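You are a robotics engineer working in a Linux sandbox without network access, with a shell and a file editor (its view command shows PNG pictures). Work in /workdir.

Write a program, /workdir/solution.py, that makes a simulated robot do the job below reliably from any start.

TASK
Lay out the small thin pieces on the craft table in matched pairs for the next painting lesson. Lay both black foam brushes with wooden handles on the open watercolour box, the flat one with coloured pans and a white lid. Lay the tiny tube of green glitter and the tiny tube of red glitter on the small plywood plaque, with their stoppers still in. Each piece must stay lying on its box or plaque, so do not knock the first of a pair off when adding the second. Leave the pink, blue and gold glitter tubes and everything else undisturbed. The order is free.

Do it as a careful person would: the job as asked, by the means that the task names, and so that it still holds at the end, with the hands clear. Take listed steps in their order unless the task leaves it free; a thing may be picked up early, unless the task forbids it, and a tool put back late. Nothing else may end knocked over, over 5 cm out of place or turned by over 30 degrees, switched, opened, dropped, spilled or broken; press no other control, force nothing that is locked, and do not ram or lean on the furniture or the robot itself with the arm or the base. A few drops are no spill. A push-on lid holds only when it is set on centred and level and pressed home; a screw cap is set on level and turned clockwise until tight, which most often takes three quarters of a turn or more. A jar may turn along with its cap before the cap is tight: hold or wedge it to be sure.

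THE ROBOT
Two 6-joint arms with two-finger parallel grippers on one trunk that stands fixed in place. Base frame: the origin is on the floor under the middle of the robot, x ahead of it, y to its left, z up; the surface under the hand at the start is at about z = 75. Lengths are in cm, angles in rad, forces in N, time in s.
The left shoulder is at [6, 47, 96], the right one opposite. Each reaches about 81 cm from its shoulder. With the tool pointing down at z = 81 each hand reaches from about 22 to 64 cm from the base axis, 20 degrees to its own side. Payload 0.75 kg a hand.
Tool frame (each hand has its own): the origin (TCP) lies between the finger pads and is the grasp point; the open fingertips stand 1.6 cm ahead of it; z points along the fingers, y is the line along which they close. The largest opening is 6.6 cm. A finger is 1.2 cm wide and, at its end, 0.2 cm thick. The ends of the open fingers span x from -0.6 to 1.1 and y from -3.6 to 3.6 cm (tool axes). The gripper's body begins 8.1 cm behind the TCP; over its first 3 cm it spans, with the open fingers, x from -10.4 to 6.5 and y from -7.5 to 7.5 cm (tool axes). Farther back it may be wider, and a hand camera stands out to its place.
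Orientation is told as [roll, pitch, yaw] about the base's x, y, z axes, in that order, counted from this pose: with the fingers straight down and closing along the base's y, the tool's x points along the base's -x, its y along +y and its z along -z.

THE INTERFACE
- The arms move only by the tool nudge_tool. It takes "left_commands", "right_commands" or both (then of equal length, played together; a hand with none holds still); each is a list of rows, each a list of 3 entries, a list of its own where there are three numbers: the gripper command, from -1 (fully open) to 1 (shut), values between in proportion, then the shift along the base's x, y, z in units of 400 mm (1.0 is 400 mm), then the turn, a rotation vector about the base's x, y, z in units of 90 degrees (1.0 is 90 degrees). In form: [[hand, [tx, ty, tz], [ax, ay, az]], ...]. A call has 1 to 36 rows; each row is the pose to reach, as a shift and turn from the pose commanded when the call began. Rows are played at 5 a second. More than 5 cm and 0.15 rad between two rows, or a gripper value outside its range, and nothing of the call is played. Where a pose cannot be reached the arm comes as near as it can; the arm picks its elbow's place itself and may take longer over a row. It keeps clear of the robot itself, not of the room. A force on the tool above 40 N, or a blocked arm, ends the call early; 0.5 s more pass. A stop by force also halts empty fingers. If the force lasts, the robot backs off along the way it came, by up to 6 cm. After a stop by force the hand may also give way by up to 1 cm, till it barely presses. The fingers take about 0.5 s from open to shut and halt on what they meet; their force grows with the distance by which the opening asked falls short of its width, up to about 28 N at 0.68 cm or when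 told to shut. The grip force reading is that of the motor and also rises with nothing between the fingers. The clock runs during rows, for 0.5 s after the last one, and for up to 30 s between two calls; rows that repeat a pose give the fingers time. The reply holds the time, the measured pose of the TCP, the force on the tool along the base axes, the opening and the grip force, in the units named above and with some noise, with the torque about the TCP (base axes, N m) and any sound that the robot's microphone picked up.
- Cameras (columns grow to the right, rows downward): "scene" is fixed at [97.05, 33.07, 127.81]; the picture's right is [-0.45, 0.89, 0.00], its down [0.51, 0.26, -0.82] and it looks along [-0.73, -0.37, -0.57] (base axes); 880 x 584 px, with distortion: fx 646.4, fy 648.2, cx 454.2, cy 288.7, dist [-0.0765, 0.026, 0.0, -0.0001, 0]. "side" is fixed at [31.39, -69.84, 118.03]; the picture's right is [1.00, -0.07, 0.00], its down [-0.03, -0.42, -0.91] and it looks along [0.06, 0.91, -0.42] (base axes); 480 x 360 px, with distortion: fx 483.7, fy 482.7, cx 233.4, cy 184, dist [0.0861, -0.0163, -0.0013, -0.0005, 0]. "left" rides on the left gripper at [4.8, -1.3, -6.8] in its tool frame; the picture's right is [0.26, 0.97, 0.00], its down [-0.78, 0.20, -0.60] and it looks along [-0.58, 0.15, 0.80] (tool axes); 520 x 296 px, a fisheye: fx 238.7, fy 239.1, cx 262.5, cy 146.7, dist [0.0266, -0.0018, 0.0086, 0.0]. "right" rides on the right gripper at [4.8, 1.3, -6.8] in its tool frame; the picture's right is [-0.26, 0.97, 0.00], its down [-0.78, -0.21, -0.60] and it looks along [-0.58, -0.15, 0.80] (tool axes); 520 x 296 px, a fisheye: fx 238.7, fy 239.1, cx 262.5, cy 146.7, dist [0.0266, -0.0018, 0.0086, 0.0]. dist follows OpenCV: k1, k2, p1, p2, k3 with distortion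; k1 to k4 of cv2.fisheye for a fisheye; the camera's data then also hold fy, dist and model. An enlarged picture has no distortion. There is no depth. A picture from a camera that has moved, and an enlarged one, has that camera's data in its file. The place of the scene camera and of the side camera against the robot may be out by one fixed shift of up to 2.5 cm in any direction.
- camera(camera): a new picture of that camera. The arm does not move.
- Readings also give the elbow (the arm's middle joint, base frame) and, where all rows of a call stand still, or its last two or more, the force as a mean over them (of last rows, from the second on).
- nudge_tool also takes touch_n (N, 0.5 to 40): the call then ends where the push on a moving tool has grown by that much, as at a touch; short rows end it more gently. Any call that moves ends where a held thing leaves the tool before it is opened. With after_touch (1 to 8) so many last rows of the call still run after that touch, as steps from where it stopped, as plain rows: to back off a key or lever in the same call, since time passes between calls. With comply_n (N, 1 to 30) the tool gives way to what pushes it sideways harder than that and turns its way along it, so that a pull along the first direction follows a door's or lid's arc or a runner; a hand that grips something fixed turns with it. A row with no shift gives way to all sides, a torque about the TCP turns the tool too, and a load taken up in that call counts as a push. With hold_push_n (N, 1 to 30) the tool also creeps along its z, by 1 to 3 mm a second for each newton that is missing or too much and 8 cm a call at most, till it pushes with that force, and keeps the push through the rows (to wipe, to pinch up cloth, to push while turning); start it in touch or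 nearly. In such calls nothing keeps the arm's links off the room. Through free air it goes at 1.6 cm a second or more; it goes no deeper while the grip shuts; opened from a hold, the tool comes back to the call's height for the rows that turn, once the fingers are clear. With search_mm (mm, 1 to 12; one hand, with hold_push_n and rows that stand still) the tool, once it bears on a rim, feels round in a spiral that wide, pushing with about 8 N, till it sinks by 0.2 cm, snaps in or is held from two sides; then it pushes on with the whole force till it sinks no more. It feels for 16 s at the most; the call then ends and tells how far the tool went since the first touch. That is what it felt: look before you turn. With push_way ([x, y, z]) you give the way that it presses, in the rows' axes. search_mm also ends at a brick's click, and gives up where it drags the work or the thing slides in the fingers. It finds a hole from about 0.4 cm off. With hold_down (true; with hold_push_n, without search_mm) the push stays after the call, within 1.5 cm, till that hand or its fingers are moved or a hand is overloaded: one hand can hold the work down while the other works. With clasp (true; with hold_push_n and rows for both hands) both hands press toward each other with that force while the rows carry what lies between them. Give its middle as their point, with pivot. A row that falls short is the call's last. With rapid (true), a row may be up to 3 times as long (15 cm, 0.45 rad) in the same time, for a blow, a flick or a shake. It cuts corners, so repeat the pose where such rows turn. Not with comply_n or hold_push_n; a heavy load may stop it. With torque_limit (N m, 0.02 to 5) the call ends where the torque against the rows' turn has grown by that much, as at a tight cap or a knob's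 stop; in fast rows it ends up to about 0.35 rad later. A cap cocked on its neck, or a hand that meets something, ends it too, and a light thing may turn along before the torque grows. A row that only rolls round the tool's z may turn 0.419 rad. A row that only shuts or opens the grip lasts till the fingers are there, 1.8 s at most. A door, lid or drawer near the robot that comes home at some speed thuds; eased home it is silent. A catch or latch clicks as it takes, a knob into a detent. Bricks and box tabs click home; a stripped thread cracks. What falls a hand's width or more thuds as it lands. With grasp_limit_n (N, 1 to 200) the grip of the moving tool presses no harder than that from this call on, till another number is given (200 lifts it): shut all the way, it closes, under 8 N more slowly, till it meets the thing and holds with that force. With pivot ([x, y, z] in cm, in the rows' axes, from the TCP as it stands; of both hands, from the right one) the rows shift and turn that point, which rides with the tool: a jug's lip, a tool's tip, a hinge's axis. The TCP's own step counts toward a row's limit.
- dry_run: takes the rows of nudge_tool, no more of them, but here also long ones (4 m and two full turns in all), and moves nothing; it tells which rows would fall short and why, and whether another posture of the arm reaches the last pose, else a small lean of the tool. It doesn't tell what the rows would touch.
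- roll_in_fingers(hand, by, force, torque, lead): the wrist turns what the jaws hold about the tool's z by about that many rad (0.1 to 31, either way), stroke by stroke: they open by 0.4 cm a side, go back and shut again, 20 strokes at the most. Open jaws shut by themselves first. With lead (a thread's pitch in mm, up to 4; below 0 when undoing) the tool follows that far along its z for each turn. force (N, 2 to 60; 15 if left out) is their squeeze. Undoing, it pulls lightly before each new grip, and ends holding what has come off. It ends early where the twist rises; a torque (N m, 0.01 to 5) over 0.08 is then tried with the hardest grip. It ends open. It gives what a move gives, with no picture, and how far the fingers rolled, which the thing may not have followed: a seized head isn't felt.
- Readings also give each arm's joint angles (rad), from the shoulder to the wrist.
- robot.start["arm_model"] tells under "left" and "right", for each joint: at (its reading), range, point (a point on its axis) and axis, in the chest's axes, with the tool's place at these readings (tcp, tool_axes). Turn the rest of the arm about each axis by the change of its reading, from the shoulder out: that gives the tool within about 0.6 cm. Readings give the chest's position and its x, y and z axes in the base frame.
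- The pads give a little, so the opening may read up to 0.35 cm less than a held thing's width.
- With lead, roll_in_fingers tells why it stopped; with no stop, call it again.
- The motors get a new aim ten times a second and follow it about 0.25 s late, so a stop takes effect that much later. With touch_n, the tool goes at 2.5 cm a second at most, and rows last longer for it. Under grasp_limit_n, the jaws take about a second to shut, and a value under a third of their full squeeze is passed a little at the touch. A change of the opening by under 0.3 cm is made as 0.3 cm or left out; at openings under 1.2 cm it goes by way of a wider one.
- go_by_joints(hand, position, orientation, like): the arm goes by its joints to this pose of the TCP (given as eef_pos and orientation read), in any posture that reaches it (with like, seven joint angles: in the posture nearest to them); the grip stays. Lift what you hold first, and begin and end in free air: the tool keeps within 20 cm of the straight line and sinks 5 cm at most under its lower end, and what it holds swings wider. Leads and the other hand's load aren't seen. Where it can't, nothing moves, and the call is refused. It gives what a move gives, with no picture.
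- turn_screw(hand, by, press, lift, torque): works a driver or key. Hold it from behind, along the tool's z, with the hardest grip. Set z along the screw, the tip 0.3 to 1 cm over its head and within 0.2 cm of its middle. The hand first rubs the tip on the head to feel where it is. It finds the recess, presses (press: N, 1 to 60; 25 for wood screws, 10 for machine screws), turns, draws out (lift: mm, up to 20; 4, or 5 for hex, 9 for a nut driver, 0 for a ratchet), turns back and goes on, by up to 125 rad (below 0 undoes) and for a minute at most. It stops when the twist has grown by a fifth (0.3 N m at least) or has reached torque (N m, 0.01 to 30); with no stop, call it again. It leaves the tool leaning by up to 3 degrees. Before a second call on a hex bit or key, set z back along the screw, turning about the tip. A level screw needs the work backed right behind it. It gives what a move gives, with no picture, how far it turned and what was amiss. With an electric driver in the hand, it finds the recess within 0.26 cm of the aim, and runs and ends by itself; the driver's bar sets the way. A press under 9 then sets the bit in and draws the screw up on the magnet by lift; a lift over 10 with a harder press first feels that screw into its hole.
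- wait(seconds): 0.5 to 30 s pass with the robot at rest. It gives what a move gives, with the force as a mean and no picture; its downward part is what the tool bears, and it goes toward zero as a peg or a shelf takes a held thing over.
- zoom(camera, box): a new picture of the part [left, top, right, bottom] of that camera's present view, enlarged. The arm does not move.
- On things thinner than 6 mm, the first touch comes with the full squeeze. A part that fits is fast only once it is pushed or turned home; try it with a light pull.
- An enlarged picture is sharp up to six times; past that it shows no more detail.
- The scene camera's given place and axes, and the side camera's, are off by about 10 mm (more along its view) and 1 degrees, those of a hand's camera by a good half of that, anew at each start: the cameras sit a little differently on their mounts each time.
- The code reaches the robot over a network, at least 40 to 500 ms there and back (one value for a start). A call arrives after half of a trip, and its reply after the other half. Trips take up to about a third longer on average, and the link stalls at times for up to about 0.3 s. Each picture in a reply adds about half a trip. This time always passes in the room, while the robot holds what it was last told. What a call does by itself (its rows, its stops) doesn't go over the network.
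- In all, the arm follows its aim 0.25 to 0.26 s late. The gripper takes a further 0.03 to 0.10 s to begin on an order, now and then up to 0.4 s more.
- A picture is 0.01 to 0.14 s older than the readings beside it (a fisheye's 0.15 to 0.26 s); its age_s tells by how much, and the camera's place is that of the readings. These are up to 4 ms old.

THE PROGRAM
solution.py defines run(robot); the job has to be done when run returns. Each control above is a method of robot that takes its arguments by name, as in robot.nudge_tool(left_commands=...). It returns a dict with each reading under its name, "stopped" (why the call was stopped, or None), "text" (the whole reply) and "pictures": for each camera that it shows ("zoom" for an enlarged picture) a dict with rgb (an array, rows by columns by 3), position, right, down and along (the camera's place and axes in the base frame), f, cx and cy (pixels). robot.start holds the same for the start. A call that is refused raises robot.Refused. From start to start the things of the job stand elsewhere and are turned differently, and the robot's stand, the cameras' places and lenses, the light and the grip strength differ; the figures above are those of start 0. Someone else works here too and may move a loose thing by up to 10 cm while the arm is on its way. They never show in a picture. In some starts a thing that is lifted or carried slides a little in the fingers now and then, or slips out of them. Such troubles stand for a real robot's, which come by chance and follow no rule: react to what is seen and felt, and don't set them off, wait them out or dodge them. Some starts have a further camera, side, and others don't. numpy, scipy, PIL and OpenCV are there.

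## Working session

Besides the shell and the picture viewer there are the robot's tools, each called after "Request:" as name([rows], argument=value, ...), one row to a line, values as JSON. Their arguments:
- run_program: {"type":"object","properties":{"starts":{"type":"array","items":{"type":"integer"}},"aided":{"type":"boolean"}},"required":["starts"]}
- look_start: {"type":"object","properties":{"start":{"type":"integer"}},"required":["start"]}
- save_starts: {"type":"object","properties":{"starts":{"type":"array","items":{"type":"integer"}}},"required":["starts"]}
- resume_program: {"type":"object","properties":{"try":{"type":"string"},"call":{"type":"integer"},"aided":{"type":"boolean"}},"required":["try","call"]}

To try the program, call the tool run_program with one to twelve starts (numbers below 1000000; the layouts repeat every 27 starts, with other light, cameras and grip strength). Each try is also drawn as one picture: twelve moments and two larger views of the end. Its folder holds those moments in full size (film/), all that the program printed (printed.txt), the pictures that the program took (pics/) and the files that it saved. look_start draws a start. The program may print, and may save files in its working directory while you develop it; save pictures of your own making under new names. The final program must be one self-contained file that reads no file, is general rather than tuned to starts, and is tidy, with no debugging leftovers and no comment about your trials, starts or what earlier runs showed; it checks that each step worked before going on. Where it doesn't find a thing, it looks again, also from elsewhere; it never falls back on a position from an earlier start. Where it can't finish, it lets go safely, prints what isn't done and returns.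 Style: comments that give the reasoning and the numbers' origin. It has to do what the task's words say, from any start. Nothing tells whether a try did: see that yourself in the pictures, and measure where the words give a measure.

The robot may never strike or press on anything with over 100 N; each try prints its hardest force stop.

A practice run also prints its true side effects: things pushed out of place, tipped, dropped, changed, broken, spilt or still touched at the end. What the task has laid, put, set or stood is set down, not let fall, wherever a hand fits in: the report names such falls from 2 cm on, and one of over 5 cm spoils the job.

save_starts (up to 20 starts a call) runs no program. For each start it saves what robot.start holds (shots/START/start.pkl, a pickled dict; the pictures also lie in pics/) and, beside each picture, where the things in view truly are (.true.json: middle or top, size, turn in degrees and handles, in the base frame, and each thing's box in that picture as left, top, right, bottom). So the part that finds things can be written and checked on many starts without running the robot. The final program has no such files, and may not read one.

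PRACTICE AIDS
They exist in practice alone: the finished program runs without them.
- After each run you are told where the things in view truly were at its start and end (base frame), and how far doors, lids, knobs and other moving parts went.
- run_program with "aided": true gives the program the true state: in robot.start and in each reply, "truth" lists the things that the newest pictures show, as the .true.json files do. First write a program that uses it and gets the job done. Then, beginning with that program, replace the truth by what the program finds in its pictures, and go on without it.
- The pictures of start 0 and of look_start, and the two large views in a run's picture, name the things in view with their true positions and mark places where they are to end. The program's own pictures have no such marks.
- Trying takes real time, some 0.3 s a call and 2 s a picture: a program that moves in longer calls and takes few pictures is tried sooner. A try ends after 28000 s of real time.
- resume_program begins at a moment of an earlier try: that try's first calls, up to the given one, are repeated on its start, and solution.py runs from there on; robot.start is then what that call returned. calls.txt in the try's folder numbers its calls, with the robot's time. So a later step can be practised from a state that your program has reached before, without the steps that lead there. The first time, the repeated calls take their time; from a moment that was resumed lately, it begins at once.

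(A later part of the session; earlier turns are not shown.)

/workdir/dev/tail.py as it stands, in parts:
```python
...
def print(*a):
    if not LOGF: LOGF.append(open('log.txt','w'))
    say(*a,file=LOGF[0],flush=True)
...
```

```bash
cd /workdir && sed -n 481,960p solution.py
```

```text
        i, j = np.indices((5, 5)).reshape(2, -1)
        slopes = (ahead[..., j] - behind[..., i]) / (us[i] + us[j])
        middles = behind[..., i] + slopes * us[i]
        best = middles.argmax(-1)[..., None]
        return np.take_along_axis(middles, best, -1) + along * np.take_along_axis(slopes, best, -1)

    def middle(self, view):
        """How far its middle lies ahead of its pose."""
        return 0.0

    def inspect(self, view):
        """Notes whether the piece is still whole, from a close view."""

    def gap(self, poses, centres, radii):
        """The free space between this piece, at each of the poses, and a set of discs."""
        own = placed(self.DISCS, poses)
        apart = np.linalg.norm(own[..., :, None, :] - centres, axis=-1)
        return (apart - self.DISCS[:, 2:] - radii).min((-1, -2))

    @property
    def done(self):
        """Whether it was last seen on its support, with its middle well inside the edge."""
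        if self.pose is None or self.support.pose is None:
            return False
        ends = self.support.inside(placed(self.ENDS, self.pose))
        return self.support.inside(self.pose[:2]) > 0.8 and ends.min() > -1.0

    def discs(self):
        return placed(self.DISCS, self.pose), self.DISCS[:, 2]


class Tube(Piece):
    """Its pose is that of the glitter (3.4 x 0.9 cm); the clear stopper may be at either end."""
    DISCS = np.array([[u, 0, 0.65] for u in np.linspace(-2, 2, 5)])
    ENDS = np.array([[-2.25, 0], [2.25, 0]])
    WING = 0.0
    # The stopper's flange is wider than the tube, so a few newtons of pressing prise it out. The
    # gap covers the flange (0.1), the error of the hand's height (0.3) and its settling (0.12).
    GAP = 0.55
    ROLLS = np.radians(np.linspace(-12, 12, 9))
    GRIPS = [0.0]
    PINK = 0.07  # between a stopper (0.1 to 0.2) and bare glass (up to 0.05)

    def __init__(self, name, support, ranges):
        super().__init__(name, support)
        self.ranges = ranges
        self.colour = ranges[1:].mean(1)

    def glitter(self, tones):
        """1 for this tube's colour, 0 for white; other hues, as pink or gold, count against."""
        along = tones[..., 1:] @ self.colour
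        across = tones[..., 1:] @ (self.colour[::-1] * [-1, 1])
        return (along - 0.7 * abs(across)) / (self.colour @ self.colour)

    def hints(self, top):
        return [((0, 0), blur(patches(np.clip(self.glitter(top), 0, 1), 2), 1.5))]

    def score(self, tones):
        across = tones(grid(np.linspace(-1.4, 1.4, 5), [-1.05, -0.68, -0.3, 0, 0.3, 0.68, 1.05]))
        along = tones(grid([-2.5, -2.0, -1.4, 0, 1.4, 2.0, 2.5], [0]))
        around = tones(np.vstack([grid([-2, 0, 2], [-1.5, 1.5]), grid([-3.2, 3.2], [-0.6, 0.6])]))
        sides = evidence(ridge(excess(self.glitter(across), 0).reshape(-1, 5, 7)), 0.3)
        ends = evidence(ridge(excess(self.glitter(along), 0)), 0.3)
        inside = across.reshape(-1, 5, 7, 3)[:, :, 2:5]
        return both(sides, ends) * within(inside, self.ranges) * within(around, PLAIN)

    def stopper(self, view):
        """How much pinker than its flanks the tube is beyond each end of the glitter."""
        points = grid([-2.45, -2.25, -2.05, 2.05, 2.25, 2.45], [-1.3, -1.0, -0.3, 0, 0.3, 1.0, 1.3])
        pink = tones_at(self, view, self.pose[None], points) @ [0, 1, -0.6]
        return ridge(pink.reshape(2, 3, 7)).mean(1)

    def middle(self, view):
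        # The tube reaches 1.2 cm farther at its stopper. If one end is hidden, the other decides.
        behind, ahead = np.nan_to_num(self.stopper(view), nan=self.PINK)
        return 0.6 * np.sign(ahead - behind)

    def inspect(self, view):
        self.whole = not (self.stopper(view) < self.PINK).all()


class Brush(Piece):
    """The foam head (4.4 x 2.7 cm) is at negative u, the handle (0.85 cm thick) runs to u = 6.4."""
    DISCS = np.array([[u, 0, 1.4] for u in (-5.2, -4.2, -3.2)]
                     + [[u, 0, 0.45] for u in np.linspace(-1.5, 6, 11)])
    ENDS = np.array([[-6.4, 0], [6.4, 0]])
    WING = 1.3
    GAP = 0.1
    ROLLS = np.radians(np.linspace(-26, 26, 9))
    GRIPS = [0.3, 2.5]

    @staticmethod
    def foam(tones):
        """Foam is 1.2 darker than the cloth and slightly bluish, unlike shadows and the floor."""
        light, red, yellow = np.moveaxis(tones, -1, 0)
        tint = excess(abs(red), 0.1) + excess(abs(yellow + 0.1), 0.15)
        return -np.maximum(light, -1.6) - 2 * tint

    @staticmethod
    def wood(tones):
        """The handle is as bright as the cloth and 0.1 yellower."""
        light, red, yellow = np.moveaxis(tones, -1, 0)
        return yellow + 0.3 * light - 2 * excess(yellow, 0.35) - excess(abs(red), 0.15)

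    def is_other(self, pose):
        return self.mate.pose is not None and shift(self.ENDS, pose, self.mate.pose) < 1.5

    def hints(self, top):
        return [((-4.15, 0), blur(patches(np.clip(self.foam(top), 0.5, 1.0), 6), 3))]

    def score(self, tones):
        sides = tones(grid(np.linspace(-5.7, -2.6, 4), [-2.4, -1.85, -1.0, 0, 1.0, 1.85, 2.4]))
        ends = tones(grid([-0.9, 0.9], [-7.4, -6.85, -6.0, -4.15, -2.3, -1.45, -0.9])[:, ::-1])
        foam = self.foam(np.hstack([sides, ends])).reshape(-1, 6, 7)
        edges = np.stack([foam[..., 2] - foam[..., :2].mean(-1),
                          foam[..., 4] - foam[..., 5:].mean(-1)], -1)
        handle = tones(grid(np.linspace(-1.2, 6, 9), [-1.0, -0.7, -0.25, 0, 0.25, 0.7, 1.0]))
        handle = handle.reshape(-1, 9, 7, 3)
        shape = both(evidence(edges, 0.3), evidence(ridge(self.wood(handle)), 0.08))
        head = tones(grid(np.linspace(-5.9, -2.4, 7), [-0.9, 0, 0.9]))
        return shape * within(head, FOAM) * within(handle[:, :, 2:5], HANDLE)


Sight = namedtuple('Sight', 'score pose')


def best_first(sights):
    return sorted(sights, key=lambda sight: -sight.score)


def tones_at(thing, view, poses, points):
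    """A view's tones at points of the thing's frame, for each of the poses."""
    heights = thing.bed(poses, points[:, 0]) + thing.HEIGHT
    return sample(view.tones, view.project(np.dstack([placed(points, poses), heights])), np.nan)


def fit(thing, view, poses):
    """The thing's scores in a view at these poses."""
    return thing.score(partial(tones_at, thing, view, poses))


def refine(thing, view, pose, rough=True):
    """The best score and pose near a guess: within 1.8 cm and 25 degrees of a rough one."""
    for reach, turn, count in ((1.4, 0.35, 9), (0.36, 0.12, 7), (0.16, 0.06, 5))[not rough:]:
        steps = np.linspace(-1, 1, count)
        poses = pose + grid(reach * steps, reach * steps, turn * steps)
        scores = fit(thing, view, poses)
        # The score's peak is flat, so its middle is taken rather than its highest point.
        near = np.linalg.norm(poses - poses[scores.argmax()], axis=1) < 0.5
        pose = np.average(poses, 0, near * np.exp((scores - scores.max()) / 0.015))
    return Sight(scores.max(), pose)


def candidates(thing, view):
    """The likeliest poses of the thing anywhere in reach, in one view."""
    xs, ys = np.arange(17, 70, SEARCH_STEP), np.arange(-44, 44, SEARCH_STEP)
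    hints = thing.hints(np.nan_to_num(view.from_above(view.tones, xs, ys, TABLE + thing.HEIGHT)))
    guesses = []
    for anchor, hint in hints:
        i, j = np.nonzero((hint == cv2.dilate(hint, np.ones((7, 7), np.uint8))) & (hint > 0.02))
        peaks = np.argsort(-hint[i, j])[:30 // len(hints)]
        for x, y in zip(xs[i[peaks]], ys[j[peaks]]):
            poses = grid([x], [y], np.radians(range(0, 360, 5)))
            poses[:, :2] = placed(-np.array([anchor]), poses)[:, 0]
            scores = fit(thing, view, poses)
            guesses.append(Sight(scores.max(), poses[scores.argmax()]))
    return [refine(thing, view, guess.pose) for guess in best_first(guesses)[:5]]


def search(thing, views):
    """Sights of the thing anywhere, each scored by the mean of the two views that show it best.

    What only looks like the thing from one side, or is not at its height, fails in the other.
    """
    sights = []
    for view in views:
        for score, pose in candidates(thing, view):
            if score > 0.7 * thing.CLEAR:
                first, second = best_first(refine(thing, other, pose, False) for other in views)[:2]
                sights.append(Sight((first.score + second.score) / 2, first.pose))
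    return best_first(sights)


def in_place(thing, views):
    """Whether a partly hidden support still shows at its pose, and better than anywhere else."""
    here = max(refine(thing, view, thing.pose, rough=False).score for view in views)
    rivals = [score for view in views for score, pose in candidates(thing, view)
              if shift(thing.OUTLINE, pose, thing.pose) > 1]
    return here > max([thing.FAINT] + rivals)


# ---------------------------------------------------------------------------------------------
# Arms
# ---------------------------------------------------------------------------------------------

def hand_axes(poses):
    """Tool axes of hand poses (tip x, y, z, yaw, roll, pitch).

    A held piece lies along the yaw. It stays level under any roll while the pitch is kept.
    """
    return Rot.from_euler('ZXY', np.asarray(poses)[..., 3:]).as_matrix() @ DOWN


class Arm:
    """One arm: its kinematics, its camera, and moves that make up for its joints' friction."""
    # Half of each joint's dead band in rad, measured by moving to and fro in small steps. The
    # shoulder's is worth a centimetre of height.
    DEAD_BAND = np.array([0.0025, 0.021, 0.0076, 0.0027, 0.0034, 0.0039])

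    def __init__(self, robot, side):
        self.robot, self.side = robot, side
        self.sign = 1 if side == 'left' else -1
        model = robot.start['arm_model'][side]
        points = np.array(model['point']) + robot.start['chest position']
        tcp = np.array(model['tcp']) + robot.start['chest position']
        self.shoulder = points[1]
        self.links = np.linalg.norm(np.diff([points[1], points[3], points[5], tcp], axis=0), axis=1)
        self.error = np.zeros(6)   # true pose against read pose, as in View
        self.lead = np.zeros(6)    # by how much each joint's aim has to lead it, friction aside
        self.way = np.zeros(6)     # the way in which each joint last turned
        self.grip = -1.0
        self.park = np.array([34, 32 * self.sign, TABLE + 17, 0, 0, 0.0])
        self.note(robot.start)
        # At rest the shoulder and the elbow hang below their aims by about their dead bands.
        self.aim = self.tool_at(self.joints(self.tcp, self.axes) - [0, 0.0185, 0.0065, 0, 0, 0])
        view = View(robot.start['pictures'][side])
        self.camera_axes = self.axes.T @ view.read_axes
        self.told_camera = self.axes.T @ (view.read_place - self.tcp) - TIP
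        self.camera = self.told_camera

    def note(self, reply):
        self.tcp = np.array(reply[self.side + '_eef_pos'], float)
        self.axes = Rot.from_euler('xyz', reply[self.side + '_orientation']).as_matrix() @ DOWN
        self.width = reply[self.side + '_width']

    def joints(self, tcp, axes):
        """Waist, upper arm from the vertical, elbow and the three wrist angles for tool poses."""
        upper, fore, hand = self.links
        wrist = tcp - hand * axes[..., 2] - self.shoulder
        span = np.minimum(np.linalg.norm(wrist, axis=-1), upper + fore - 1e-3)
        waist = np.arctan2(wrist[..., 1], wrist[..., 0])
        lift = (np.arctan2(np.hypot(wrist[..., 0], wrist[..., 1]), wrist[..., 2])
                - np.arccos((upper ** 2 + span ** 2 - fore ** 2) / (2 * upper * span)))
        elbow = np.arccos((span ** 2 - upper ** 2 - fore ** 2) / (2 * upper * fore))
        forearm = Rot.from_euler('ZY', np.stack([waist, lift + elbow], -1))
        turns = (forearm.inv() * Rot.from_matrix(axes)).as_euler('ZYZ')
        return np.concatenate([np.stack([waist, lift, elbow], -1), turns], -1)

    def tool_at(self, q):
        """The tool pose for joint angles as `joints` gives them."""
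        upper = Rot.from_euler('ZY', q[:2])
        fore = Rot.from_euler('ZY', [q[0], q[1] + q[2]])
        hand = fore * Rot.from_euler('ZYZ', q[3:])
        reach = sum(turn.apply([0, 0, link]) for turn, link in zip((upper, fore, hand), self.links))
        return self.shoulder + reach, hand.as_matrix()

    def joints_for(self, poses):
        """The joint readings at which the hand truly has these poses."""
        poses = np.asarray(poses, float)
        axes = Rot.from_rotvec(-self.error[3:]).as_matrix() @ hand_axes(poses)
        return self.joints(poses[..., :3] - self.error[:3] - axes @ TIP, axes)

    @property
    def pose(self):
        """The hand's true pose, as well as it is known."""
        axes = Rot.from_rotvec(self.error[3:]).as_matrix() @ self.axes
        tip = self.tcp + self.axes @ TIP + self.error[:3]
        return np.concatenate([tip, Rot.from_matrix(axes @ DOWN).as_euler('ZXY')])

    @property
    def holding(self):
        """Whether the shut fingers have a piece between them: a handle reads 0.8, a tube 1.1."""
        return self.grip > 0.9 and 0.55 < self.width < 1.5

    def line(self, start, goal, step):
        """Poses along a straight move, turning the way that keeps the wrist off its end stop."""
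        ends = self.joints_for([start, goal])
        turn = wrap(goal[3] - start[3])
        wrist_turn = (ends[1, 0] - ends[0, 0]) - (ends[1, 5] - ends[0, 5])
        turn += 2 * np.pi * np.round((wrist_turn - turn) / (2 * np.pi))
        change = np.array(goal, float) - start
        change[3] = turn
        count = int(max(np.linalg.norm(change[:3]) / step, np.linalg.norm(change[3:]) / 0.09)) + 1
        return start + np.linspace(0, 1, count + 1)[1:, None] * change

    def rows(self, aims):
        tcp, axes = self.aim
        return [[self.grip, ((p - tcp) / 40).tolist(),
                 (Rot.from_matrix(r @ axes.T).as_rotvec() / (np.pi / 2)).tolist()] for p, r in aims]

    def send(self, aims, **options):
        """Plays the aims; tells whether the robot went through with them."""
        try:
            reply = self.robot.nudge_tool(**{self.side + '_commands': self.rows(aims)}, **options)
        except self.robot.Refused:
            return False
        self.note(reply)
        self.aim = aims[-1]
        if reply['stopped']:
            # After a stop the robot aims at where it stands.
            self.aim, self.way = (self.tcp, self.axes), np.zeros(6)
        return not reply['stopped']

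    @staticmethod
    def sag(q):
        """What the aims must add to carry the arm's weight; fitted to where it comes to rest."""
        upper, fore = np.sin(q[1]), np.sin(q[1] + q[2])
        return np.array([0, -0.0185 * upper - 0.0154 * fore, -0.0067 * fore, 0, 0.003, 0])

    def follow(self, poses):
        """Moves through the poses. Each joint's aim is put ahead of it by its dead band."""
        first = last = self.joints(self.tcp, self.axes)
        aims = [self.joints(*self.aim)]
        for q in self.joints_for(poses):
            turning = abs(q - last) > 0.0025
            self.way = np.where(turning, np.sign(q - last), self.way)
            last = np.where(turning, q, last)
            aim = q + self.sag(q) + self.lead + self.way * self.DEAD_BAND
            # A step is divided to keep within the limits for one row (5 cm, 0.15 rad).
            (p0, r0), (p1, r1) = self.tool_at(aims[-1]), self.tool_at(aim)
            turn = Rot.from_matrix(r1 @ r0.T).magnitude()
            count = int(max(np.linalg.norm(p1 - p0) / 4, turn / 0.125))
            aims.extend(np.linspace(aims[-1], aim, count + 2)[1:])
        # The last aim is given twice, so that the arm comes to rest.
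        aims = [self.tool_at(aim) for aim in aims[1:] + aims[-1:]]
        for row in range(0, len(aims), 34):
            if not self.send(aims[row:row + 34]):
                return False
        # Part of what a moved joint still lacks is added to its later aims.
        missing = q - self.joints(self.tcp, self.axes)
        self.lead += np.where(abs(q - first) > 0.0025, 0.4 * np.clip(missing, -0.01, 0.01), 0)
        return True

    def go(self, *goals, step=2.0):
        """Moves in straight lines through the goals; tells whether it got to the last."""
        poses = [self.pose]
        for goal in goals:
            poses.extend(self.line(poses[-1], goal, step))
        # Two shorter steps at the end keep the soft joints from overshooting.
        poses[-1:-1] = [poses[-1] + part * (poses[-2] - poses[-1]) for part in (0.4, 0.12)]
        return self.follow(poses[1:]) and np.linalg.norm(self.pose[:3] - poses[-1][:3]) < 1.5

    def go_home(self):
        """Parks the hand to the side, clear of the work."""
        for _ in range(3):
            if self.go(self.park, step=3):
                return

    def open_to(self, width, rows=2, **options):
        self.grip = float(np.clip(1 - 2 * width / FULL_OPENING, -1, 1))
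        return self.send([self.aim] * rows, **options)

    def picture(self):
        """The hand camera's view, from under the camera to well beyond the fingers."""
        height, width = self.robot.start['pictures'][self.side]['rgb'].shape[:2]
        box = [round(0.115 * width), 0, round(0.885 * width), height // 2]
        view = View(self.robot.zoom(camera=self.side, box=box)['pictures']['zoom'])
        self.mount(view)
        return view

    def mount(self, view):
        """Puts a view's camera where it sits on this hand, and masks the fingers in it."""
        axes = view.read_axes @ self.camera_axes.T
        if not hasattr(view, 'tip'):
            view.tip = view.read_place - axes @ self.told_camera
        view.pivot = view.tip
        view.read_place = view.tip + axes @ self.camera
        view.correct(self.error)
        view.hidden[:] = 0
        # A finger flares by 0.3 cm per cm to both sides and by 0.48 outward, as its pictures show.
        x, y, up = grid([-1, 1], [0, 1], [0, 6.0]).T
        out = self.width / 2 - 0.1 + y * (0.35 + 0.48 * up)
        for side in (-1, 1):
            corners = np.column_stack([x * (0.6 + 0.3 * up), side * out, 0.05 - up])
            outline = cv2.convexHull(self.in_picture(view, corners, self.camera).astype(np.int32))
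            cv2.fillConvexPoly(view.hidden, outline, 1)

    def in_picture(self, view, points, camera):
        local = (points - camera) @ self.camera_axes
        return view.f * local[..., :2] / np.maximum(local[..., 2:], 0.3) + view.centre

    def find_mount(self, views):
        """Finds the camera's place on the hand from the open fingertips' outline in its views."""
        # Only the fingers are dark in all of the views.
        grey = np.max([v.rgb.mean(2) / np.percentile(v.rgb, 75) for v in views], 0)
        grey = np.clip(grey, 0.15, 0.7).astype(np.float32)
        points, ways, cores = [], [], []
        for side in (-1, 1):
            y = side * FULL_OPENING / 2
            edges = [([0.5, y, 0], [-1.0, 0, 0]),                          # the end edge
                     ([0.5, y + 0.2 * side, 0], [0.55, 1.15 * side, -2.5]),  # and both flanks
                     ([-0.5, y, 0], [-0.75, 0.2 * side, -2.5])]
            for corner, way in np.array(edges):
                for part in np.linspace(0.12, 0.88, 8):
                    points.append(corner + part * way)
                    ways.append(way)
                    cores.append([0, y + 0.2 * side, -1.1])
        points, ways, cores = np.array(points), np.array(ways), np.array(cores)
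        # From coarse to fine: the place from which the outline has the most contrast across it.
        # Many places are followed up at once, as one that fits only some edges may lead at first.
        best = self.told_camera[None, None]
        for reach, count, pixels in ((2.4, 25, 4), (0.2, 5, 2), (0.1, 5, 1.5), (0.04, 5, 1.5)):
            cameras = (best + grid(*[np.linspace(-reach, reach, count)] * 3)).reshape(-1, 1, 3)
            at = self.in_picture(views[0], points, cameras)
            along = self.in_picture(views[0], points + 0.01 * ways, cameras) - at
            out = along[..., ::-1] * [1, -1]
            out *= np.sum(out * (at - self.in_picture(views[0], cores, cameras)), -1, keepdims=True)
            out *= pixels / np.linalg.norm(out, axis=-1, keepdims=True)
            contrast = np.mean([sample(grey, at + k * out) - sample(grey, at - k * out)
                                for k in (0.4, 1.0)], axis=(0, 2))
            best = cameras[np.argsort(-contrast)[:40]]
        self.camera = best[0, 0]
        for view in views:
            self.mount(view)



# ---------------------------------------------------------------------------------------------
# Planning
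# ---------------------------------------------------------------------------------------------

OPENING = 2.8  # the fingers' gap on the way down to a piece
NARROW = 2.0   # the least that will do: a tube, and twice the hand's sideways error on each side
# A piece is carried no higher than needed, so that it does not fall far if it slips. On its way it
# has to clear the sponge (3.2 cm); on arrival its mate (1.2 cm), even if an end droops by 2 cm.
CARRY = TABLE + 4.7
LIFT = 3.3
# The hand's outermost corners from the tip, in tool axes: the fingers' bulge, the camera, the
# fingers' rail and the motor's housing.
HAND = np.vstack([grid([-2.8, 2.8], [-4, 4], [-6.5]), grid([5.5], [-2.8, 2.8], [-7.5]),
                  grid([-3, 3], [-7.5, 7.5], [-9.7]), grid([6.1, -7, -10.8], [-3, 3], [-9.8])])

Plan = namedtuple('Plan', 'cost arm piece grasp spot')


def poses_on(own, pose):
    """Poses (u, v, direction) of a thing's own frame in the base frame."""
    return np.column_stack([placed(own, pose), own[:, 2] + pose[2]])


def raised(poses, by):
    return poses + np.array([0, 0, by, 0, 0, 0])


def backed(pose, by):
    """The pose drawn back along the fingers till it is so much higher; they then hide nothing."""
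    along = hand_axes(pose)[:, 2]
    return pose + np.append(by * along / along[2], [0, 0, 0])


def at_height(pose, z):
    return raised(pose, max(z - pose[2], 0))


def grasp_table(piece):
    """The ways to hold a piece: hand's yaw against it, roll, pitch, where along it, how deep."""
    grasps = grid([0, np.pi], np.radians([0, -10, 10]), np.radians(range(-40, 41, 8)), piece.GRIPS)
    roll, pitch = grasps[:, 1], grasps[:, 2]
    depth = (piece.HEIGHT - tip_height(roll, pitch, OPENING)) / (np.cos(roll) * np.cos(pitch))
    return np.column_stack([grasps, depth])


def tip_height(roll, pitch, opening):
    """The tip's height at which the lowest corner of a fingertip (1 x 0.2 cm) is just free."""
    return 0.12 + 0.5 * abs(np.sin(pitch)) + (opening / 2 + 0.2) * abs(np.sin(roll))


def hand_pose(spots, grasps, rolls, heights):
    """Hand poses that hold a piece at its spots (x, y, yaw) and its axis' heights, row by row."""
    x, y, yaw = spots.T[:3]
    turn, _, pitch, along, depth = grasps.T
    poses = np.array([x + along * np.cos(yaw), y + along * np.sin(yaw), heights,
                      wrap(yaw + turn), rolls, pitch]).T
    poses[..., :3] += depth[..., None] * hand_axes(poses)[..., 2]
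    return poses


def pick_pose(piece, spots, grasps):
    heights = piece.bed(spots, grasps[..., 3:4])[..., 0] + piece.HEIGHT
    return hand_pose(spots, grasps, grasps[..., 1], heights)
```

```bash
cd /workdir && sed -n 961,1430p solution.py
```

```text
def place_pose(piece, spots, grasps, rolls):
    """The pose for letting go: the piece is its GAP off the ground, and the fingers can open."""
    rest = piece.HEIGHT + piece.GAP + piece.WING * abs(np.sin(rolls - grasps[..., 1]))
    poses = hand_pose(spots, grasps, rolls, spots[..., 3] + rest)
    lowest = spots[..., 3] + tip_height(rolls, poses[..., 5], NARROW)
    poses[..., 2] = np.maximum(poses[..., 2], lowest)
    return poses


def strain(arm, poses, slack=0.0):
    """How unwelcome hand poses are for an arm; infinite where they are ruled out.

    Here and in all other costs, 1 is about as bad as a hand that leans by 20 degrees.
    """
    q = arm.joints_for(raised(poses, 2))
    upper, fore, _ = arm.links
    span = np.sqrt(upper ** 2 + fore ** 2 + 2 * upper * fore * np.cos(q[:, 2]))
    body = poses[:, None, :3] + HAND @ hand_axes(poses).transpose(0, 2, 1)
    x, height = body[..., 0], body[..., 2] - TABLE
    # The robot's base plate reaches to x = 17.5 and 8 cm above the table; a margin is added.
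    in_plate = np.minimum(18.5 - x, 9.5 - height).max(1)
    # Things up to 12 cm tall stand at the back of the table, beyond the box and the plaque.
    beyond = np.hypot(x, body[..., 1]) - np.maximum(np.hypot(poses[:, :1], poses[:, 1:2]) + 2, 54)
    in_clutter = np.minimum(beyond, 14 - height).max(1)
    # Near full stretch (60.6 cm) friction reads as tens of newtons; a straight wrist flips over.
    bend, twist = q[:, 4], abs(q[:, 5])
    cost = (excess(span, 53) / 2) ** 2 + (shortfall(bend, 0.6) / 0.2) ** 2 + 3 * excess(twist, 2.3)
    cost += 0.6 * excess(in_clutter, 0) ** 2 + excess(in_plate, -1.5) ** 2
    cost += shortfall(height.min(1), 5) ** 2
    # By how much each limit is passed; the factors make centimetres and radians comparable.
    over = [span - 57.6, 10 * (0.3 - bend), 10 * (twist - 2.8), 10 * (abs(q[:, 3]) - 2.0),
            2 * in_plate, 2 * (2.5 - height.min(1))]
    return np.where(np.max(over, 0) > slack, np.inf, cost)


def cheapest(cost, count):
    """The indices of the lowest finite costs, in order."""
    order = np.argsort(cost, axis=None)[:count]
    return zip(*np.unravel_index(order[np.isfinite(cost.flat[order])], cost.shape))


def passable(arm, *poses):
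    """Whether the arm can go through these poses in straight lines.

    The slack allows for a grip that comes out a little beside its plan.
    """
    path = np.vstack([poses[0]] + [arm.line(a, b, 2.0) for a, b in zip(poses, poses[1:])])
    smooth = abs(np.diff(arm.joints_for(path), axis=0)).max() < 0.5
    return smooth and np.isfinite(strain(arm, path, slack=1.2)).all()


def carry_route(start, goal):
    """Up, away from the base plate so that the hand has room to turn, and over to the goal."""
    route = [at_height(start, CARRY), raised(goal, LIFT)]
    if start[0] < 30:
        route.insert(1, np.concatenate([[32], route[0][1:]]))
    return route


# ---------------------------------------------------------------------------------------------
# The job
# ---------------------------------------------------------------------------------------------

class Job:
    # Where each hand stops to look (x, distance from the middle): first, and if more is needed.
    TOURS = ((31, 8), (47, 12)), ((46, 24), (41, 2), (32, 18))

    def __init__(self, robot):
        self.robot = robot
        self.arms = [Arm(robot, 'left'), Arm(robot, 'right')]
        self.cloth = Cloth()
        box, plaque = self.supports = Box('watercolour box'), Plaque('plaque')
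        self.pieces = [Tube('red glitter tube', plaque, RED_GLITTER),
                       Tube('green glitter tube', plaque, GREEN_GLITTER),
                       Brush('first foam brush', box), Brush('second foam brush', box)]
        for i, piece in enumerate(self.pieces):
            piece.mate, piece.under = self.pieces[i ^ 1], self.supports
        self.scene_error = np.zeros(6)
        self.views = []   # those of the last survey
        self.failed = []  # arm and hand pose of each move that did not work

    # ----- Looking -----

    def scene(self):
        """The fixed camera's view of the part of the table that the arms can reach."""
        whole = View(self.robot.start['pictures']['scene'])
        height, width = whole.rgb.shape[:2]
        corners = whole.project(grid([16, 68], [-38, 38], [TABLE]))
        box = np.clip([corners.min(0), corners.max(0)], 0, [width, height]).astype(int)
        view = View(self.robot.zoom(camera='scene', box=box.ravel().tolist())['pictures']['zoom'])
        view.correct(self.scene_error)
        return view

    def look(self, arm):
        """A hand camera's view; it also brings the hand's true pose up to date."""
        view = arm.picture()
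        if self.cloth.register(view):
            arm.error = view.error
        return view

    def tour(self, arm, stops, look):
        """Views from the parking place and from stops over the arm's half of the table."""
        arm.open_to(FULL_OPENING)
        views = [look(arm)]
        for x, y in stops:
            arm.go([x, arm.sign * y, arm.park[2], 0, 0, 0], step=3)
            views.append(look(arm))
        arm.go_home()
        return views

    def calibrate(self):
        """Finds where the cameras and the fingertips truly are; gives the views that it took."""
        for arm in self.arms:
            arm.go_home()
        scene, tours = self.scene(), [[], []]
        for stops in self.TOURS:
            for arm, views in zip(self.arms, tours):
                views += self.tour(arm, stops, Arm.picture)
                arm.find_mount(views)
            if self.cloth.adjust(scene, tours):
                break
        self.scene_error = scene.error
        for arm, views in zip(self.arms, tours):
            arm.error = np.mean([view.error for view in views], 0)
        return [scene] + tours[0] + tours[1]

    def accept(self, thing, sights, enough):
        """Takes the best sight that is good enough and is not of a thing's twin."""
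        for score, pose in best_first(sights):
            if score > enough and not thing.is_other(pose):
                thing.pose = pose
                return True
        return False

    def confirm(self, thing, views):
        """Whether a view shows the thing clearly near its last pose, which is then corrected."""
        return thing.pose is not None and self.accept(
            thing, [refine(thing, view, thing.pose) for view in views], thing.CLEAR)

    def find(self, thing, views):
        """Looks for the thing all over the table."""
        return self.accept(thing, search(thing, views), thing.CLEAR)

    def survey(self, views):
        """Brings all poses up to date, looking again from elsewhere while something is missing."""
        things = [*self.supports, *self.pieces]
        for stops in (*self.TOURS, None):
            self.views = views
            last = {thing: thing.pose for thing in things}
            for group in (self.supports, self.pieces):
                for thing in group:
                    if thing in things and not self.confirm(thing, views):
                        thing.pose = None
                for thing in group:
                    if thing.pose is None and len(views) > 2:
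                        self.find(thing, views)
            things = [thing for thing in things if thing.pose is None]
            if not things or stops is None:
                return
            for thing in things:
                thing.pose = last[thing]
            views = views + [view for arm in self.arms for view in self.tour(arm, stops, self.look)]

    # ----- Choosing -----

    def room(self, piece, spots):
        """The free space left between the other pieces and this one."""
        room = np.full(len(spots), np.inf)
        for other in self.pieces:
            if other is not piece and other.pose is not None:
                room = np.minimum(room, piece.gap(spots[:, :3], *other.discs()))
        return room

    def finger_room(self, piece, points):
        """The widest opening that the piece's neighbours leave to fingers at these points."""
        free = np.full(len(points), np.inf)
        for other in self.pieces:
            if other is not piece and other.pose is not None:
                centres, radii = other.discs()
                free = np.minimum(free, (cdist(points, centres) - radii).min(1))
        for support in self.supports:
            if support.pose is not None:
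                outside = -support.inside(points)
                free = np.minimum(free, np.where(outside > 0, outside, np.inf))
        return 2 * (free - 0.8)  # a finger is 0.8 cm thick at the height of a neighbour's top

    def slots(self, piece):
        """Spots (x, y, yaw, height, cost) for the piece on its support, beside its mate."""
        support, mate = piece.support, piece.mate
        spots, cost = poses_on(support.SLOTS, support.pose), support.SLOTS[:, 3]
        if mate.done:
            beside = grid([0, -1.3, 1.3], [-support.SPACING, support.SPACING], [0])
            spots = np.vstack([spots, poses_on(beside, mate.pose)])
            askew = np.sin(spots[:, 2] - mate.pose[2])
            cost = np.append(cost + 1, 0.4 * abs(beside[:, 0])) + 10 * askew ** 2
        spots, cost = np.vstack([spots, spots + [0, 0, np.pi]]), np.tile(cost, 2)
        room = self.room(piece, spots)
        # The ends have to stay within the edge, and the middle by the piece's thickness.
        ends = support.inside(placed(piece.ENDS, spots)).min(1)
        rim = np.minimum(support.inside(spots[:, :2]) - 1.2, ends)
        cost = cost + support.cost(spots[:, :2])
        cost += 3 * shortfall(room, 1.5) ** 2 + 20 * shortfall(rim, 0.4) ** 2
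        cost[(room < 0.3) | (rim < 0)] = np.inf
        spots = np.column_stack([spots, support.top(spots[:, :2]), cost])
        if not mate.done:
            # The spot beside it has to be reached as well, and the harder one is best taken first.
            grasps = grasp_table(piece)
            later = np.array([self.place_cost(arm, piece, spots, grasps) for arm in self.arms])
            later = (later + (grasps[:, 2:3] / 0.35) ** 2).min((0, 2, 3))
            spots[:, 4] += 1.2 * np.minimum(later[np.arange(len(spots)) ^ 1], 60)
        return spots

    def free_spots(self, piece):
        """Spots on the bare cloth between the arms, where one can leave a piece for the other."""
        spots = grid([31, 34, 37, 40], np.arange(-12, 13, 3), np.radians(range(0, 360, 30)))
        room = self.room(piece, spots)
        points = placed(piece.DISCS, spots)
        for support in self.supports:
            if support.pose is not None:
                room = np.minimum(room, -support.inside(points).max(1) - 1.4)
        points = np.concatenate([points, np.full_like(points[..., :1], TABLE)], -1)
        bare = np.max([within(sample(view.tones, view.project(points), np.nan), CLOTH)
                       for view in self.views], 0)
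        cost = (abs(spots[:, 0] - 33) + abs(spots[:, 1])) / 4 + shortfall(room, 3) ** 2
        cost[(room < 1.5) | (bare < 0.97)] = np.inf
        spots = np.column_stack([spots, np.full(len(spots), TABLE), cost])
        return spots[np.argsort(cost)[:40]]

    def effort(self, arm, poses):
        """The strain of hand poses, and more for those like one that has failed."""
        cost = strain(arm, poses)
        for tried_by, pose in self.failed:
            near = np.linalg.norm(poses[:, :2] - pose[:2], axis=1) < 4
            alike = np.exp(-np.sum((wrap(poses[:, 3:] - pose[3:]) / 0.2) ** 2, 1))
            cost += 3 * (tried_by is arm) * near * alike
        return cost

    def pick_cost(self, arm, piece, source, grasps):
        """The cost of each grasp. An upright hand at the piece's middle is the surest."""
        poses = pick_pose(piece, np.tile(source, (len(grasps), 1)), grasps)
        cramped = shortfall(self.finger_room(piece, poses[:, :2]), OPENING)
        offset = np.sum((grasps[:, 1:4] / [0.08, 0.35, 1.5]) ** 2, 1)
        return self.effort(arm, poses) + offset + 2 * cramped

    def place_cost(self, arm, piece, spots, grasps):
        """The cost of each spot, grasp and roll."""
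        shape = len(spots), len(grasps), len(piece.ROLLS)
        i, j, k = np.indices(shape).reshape(3, -1)
        spots, grasps, rolls = spots[i], grasps[j], piece.ROLLS[k]
        cost = spots[:, 4] + 4 * (rolls / piece.ROLLS.max()) ** 2
        cost[abs(rolls - grasps[:, 1]) * piece.WING > 0.6] = np.inf  # it would land on its edge
        rows = np.isfinite(cost)
        if rows.any():
            poses = place_pose(piece, spots[rows], grasps[rows], rolls[rows])
            cost[rows] += self.effort(arm, poses)
        return cost.reshape(shape)

    def best(self, piece, source, spots):
        """The cheapest plan to take a piece from the source to one of the spots."""
        grasps = grasp_table(piece)
        cost = np.array([self.pick_cost(arm, piece, source, grasps)[:, None]
                         + self.place_cost(arm, piece, spots, grasps) for arm in self.arms])
        for a, s, g, r in cheapest(cost, 150):
            arm = self.arms[a]
            pick = pick_pose(piece, source, grasps[g])
            place = place_pose(piece, spots[s], grasps[g], piece.ROLLS[r])
            route = [backed(pick, 8), pick, *carry_route(pick, place), backed(place, 8)]
            if passable(arm, arm.park, *route, arm.park):
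                return Plan(cost[a, s, g, r], arm, piece, grasps[g], spots[s])
        return Plan(np.inf, None, piece, None, None)

    def plan(self, piece):
        """Straight to the support, or to a free spot if only the other arm does well there."""
        slots = self.slots(piece)
        direct = self.best(piece, piece.pose, slots)
        if direct.cost > 8:
            first = self.best(piece, piece.pose, self.free_spots(piece))
            if first.arm:
                second = self.best(piece, first.spot[:3], slots)
                cost = first.cost + second.cost + 6  # a second grip is a risk of its own
                if second.arm is not first.arm and cost < direct.cost:
                    return first._replace(cost=cost)
        return direct

    def next_plan(self):
        """The tubes go first: they can roll, and every later survey shows whether they stayed."""
        for pair in (self.pieces[:2], self.pieces[2:]):
            plans = [self.plan(piece) for piece in pair if not piece.done
                     and piece.pose is not None and piece.support.pose is not None]
            plan = min(plans, key=lambda plan: plan.cost, default=None)
            if plan and plan.arm:
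                return plan
        return None

    def aim(self, plan, grasp, spots):
        """The best of the spots for the piece as it is held, with the hand's pose for it."""
        arm, piece = plan.arm, plan.piece
        cost = self.place_cost(arm, piece, spots, grasp[None])[:, 0]
        # The planned spot is kept to unless another is much better.
        change = np.linalg.norm(spots[:, :2] - plan.spot[:2], axis=1)
        change += 3 * abs(wrap(spots[:, 2] - plan.spot[2]))
        for s, r in cheapest(cost + np.minimum(change, 4)[:, None], 60):
            place = place_pose(piece, spots[s], grasp, piece.ROLLS[r])
            if passable(arm, arm.pose, *carry_route(arm.pose, place), backed(place, 8), arm.park):
                return spots[s], place
        return None, None

    # ----- Moving -----

    def reach(self, arm, *goals, step=2.0):
        """Moves the hand, and notes a goal that it could not get to."""
        if arm.go(*goals, step=step):
            return True
        self.failed.append((arm, goals[-1]))
        return False

    def settle(self, arm, pose):
        """The last centimetre, slowly, and again until the camera shows the hand at its height."""
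        before = np.inf
        for _ in range(3):
            if not self.reach(arm, pose, step=0.4):
                return False
            self.look(arm)
            above = arm.pose[2] - pose[2]
            if abs(above) < 0.12:
                break
            if above > 0.3 and abs(above - before) < 0.1:
                # It has landed on something. Eased off and set back, the fingers can still slide.
                return self.reach(arm, raised(arm.pose, 0.5), arm.pose, step=0.4)
            before = above
        return True

    def fetch(self, plan):
        """Takes the piece; gives the grasp as it came out, or None."""
        arm, piece, grasp = plan.arm, plan.piece, plan.grasp.copy()
        arm.open_to(OPENING)
        middles = []
        # Each look on the way down shows that the piece is still there, and where more exactly.
        for height, step in ((8, 3), (3.5, 1.5), (1.5, 0.8)):
            if not self.reach(arm, backed(pick_pose(piece, piece.pose, grasp), height), step=step):
                return None
            view = self.look(arm)
            sight = refine(piece, view, piece.pose, rough=height > 5)
            if not self.accept(piece, [sight], piece.FAINT):
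                self.failed.append((arm, arm.pose))
                return None
            middles.append(piece.middle(view))
        pick = pick_pose(piece, piece.pose, grasp)
        room = self.finger_room(piece, pick[None, :2])[0]
        if room < OPENING:
            arm.open_to(max(room, NARROW))
        if not self.settle(arm, pick):
            return None
        arm.open_to(0, grasp_limit_n=12)  # ample for a few grams, and easy on a thin tube
        if not arm.holding:
            self.failed.append((arm, pick))
            return None
        grasp[3] += (arm.pose - pick)[:2] @ heading(piece.pose[2]) - np.median(middles)
        grasp[4] -= arm.pose[2] - pick[2]
        grasp[1:3] = arm.pose[4:]
        return grasp

    def carry(self, plan, grasp, spots):
        """Carries the piece to above the best of the spots; gives that spot and the place pose."""
        arm = plan.arm
        spot, place = self.aim(plan, grasp, spots)
        if place is None:
            self.failed.append((arm, arm.pose))
        elif self.reach(arm, *carry_route(arm.pose, place)) and arm.holding:
            return spot, place
        return None, None

    def deliver(self, plan, grasp):
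        """Brings the piece to above its support, as the cameras show it on arrival."""
        arm, piece, support = plan.arm, plan.piece, plan.piece.support
        source, unmoved = arm.pose, False
        for _ in range(4):
            spot, place = self.carry(plan, grasp, self.slots(piece))
            if place is None:
                break
            views = [self.look(arm), self.scene()]
            if unmoved or in_place(support, views):
                return spot, place
            # The support has been moved, or the hand hides it: draw back and look.
            if not self.reach(arm, at_height(source, CARRY), raised(source, 7)):
                break
            self.views = views + [self.look(arm), self.scene()]
            before = support.pose
            if not (self.confirm(support, self.views[2:]) or self.find(support, self.views)):
                break
            unmoved = np.linalg.norm(support.pose[:2] - before[:2]) < 1
            if not (self.confirm(piece.mate, self.views[2:]) or self.find(piece.mate, self.views)):
                break
        return None, None

    def lay(self, plan, grasp):
        """Lowers the held piece onto its support, or else onto a free spot or where it was."""
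        arm, piece = plan.arm, plan.piece
        source = np.concatenate([piece.pose, piece.bed(piece.pose, 0), [0]])
        spot, place = self.deliver(plan, grasp) if plan.spot[3] > TABLE else (None, None)
        if place is None and arm.holding:
            spot, place = self.carry(plan, grasp, self.free_spots(piece))
        if place is None and arm.holding:
            spot, place = self.carry(plan, grasp, source[None])
        if place is not None and self.reach(arm, raised(place, 1.0), step=0.7):
            self.look(arm)
            self.settle(arm, place)
            piece.pose = spot[:3]

    def let_go(self, arm):
        """Opens the fingers just enough to miss the neighbour, and draws them out."""
        if arm.holding:
            # After a mishap the piece may still be in the air; it is let go at a tip height of 0.9.
            pose = arm.pose
            drop = pose[2] - self.pieces[0].ground(pose[:2]) - 0.9
            if drop > 0.8:
                arm.go(raised(pose, -drop), step=0.5)
        if arm.grip > 0.9:
            # The piece first comes to rest in a narrow gap, which keeps a tube from rolling off.
            for width in arm.width + np.array([0.45, 0.9]):
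                arm.open_to(width, rows=3)
        pose = arm.pose
        if pose[2] < TABLE + 7:
            arm.go(backed(pose, 1.5), step=0.5)
            arm.go(backed(pose, TABLE + 9 - pose[2]))

    def move(self, plan):
        """Carries out a plan, and looks where everything lies afterwards."""
        grasp = self.fetch(plan)
        if grasp is not None:
            self.lay(plan, grasp)
        self.let_go(plan.arm)
        close = self.look(plan.arm)
        plan.arm.go_home()
        self.survey([close, self.scene()])
        if plan.piece.done and self.confirm(plan.piece, [close]):
            plan.piece.inspect(close)

    def work(self):
        self.survey(self.calibrate())
        # Four moves do the job; the rest are for handing over and for putting mishaps right.
        for _ in range(16):
            plan = self.next_plan()
            if plan is None:
                return
            self.move(plan)

    def report(self):
        faults = [f'the {thing.name} was not found' for thing in (*self.supports, *self.pieces)
                  if thing.pose is None]
        faults += [f'the {piece.name} is not on the {piece.support.name}' for piece in self.pieces
                   if piece.pose is not None and not piece.done]
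        faults += [f'the {piece.name} shows no stopper' for piece in self.pieces if not piece.whole]
        print('Not done: ' + '; '.join(faults) + '.' if faults else
              'Both brushes lie on the watercolour box and both tubes on the plaque.')


def run(robot):
    job = Job(robot)
    try:
        job.work()
    except Exception as error:  # whatever it was, the hands have to end empty and clear
        print(f'Stopped early: {error!r}')
        for arm in job.arms:
            job.let_go(arm)
            arm.go_home()
    job.report()
```

```bash
cd /workdir && python - <<'E'
import re
s=open('solution.py').read()
t=re.sub(r'\n{4,}','\n\n\n',s)
open('solution.py','w').write(t)
import ast
print(ast.dump(ast.parse(s))==ast.dump(ast.parse(t)), len(s.splitlines()), len(t.splitlines()))
E
mkdir -p dev/bak/final && cp solution.py dev/bak/final/ && md5sum solution.py
```

```text
True 1429 1427
f894dba7847159cb288d6922faf4ea04  solution.py
```

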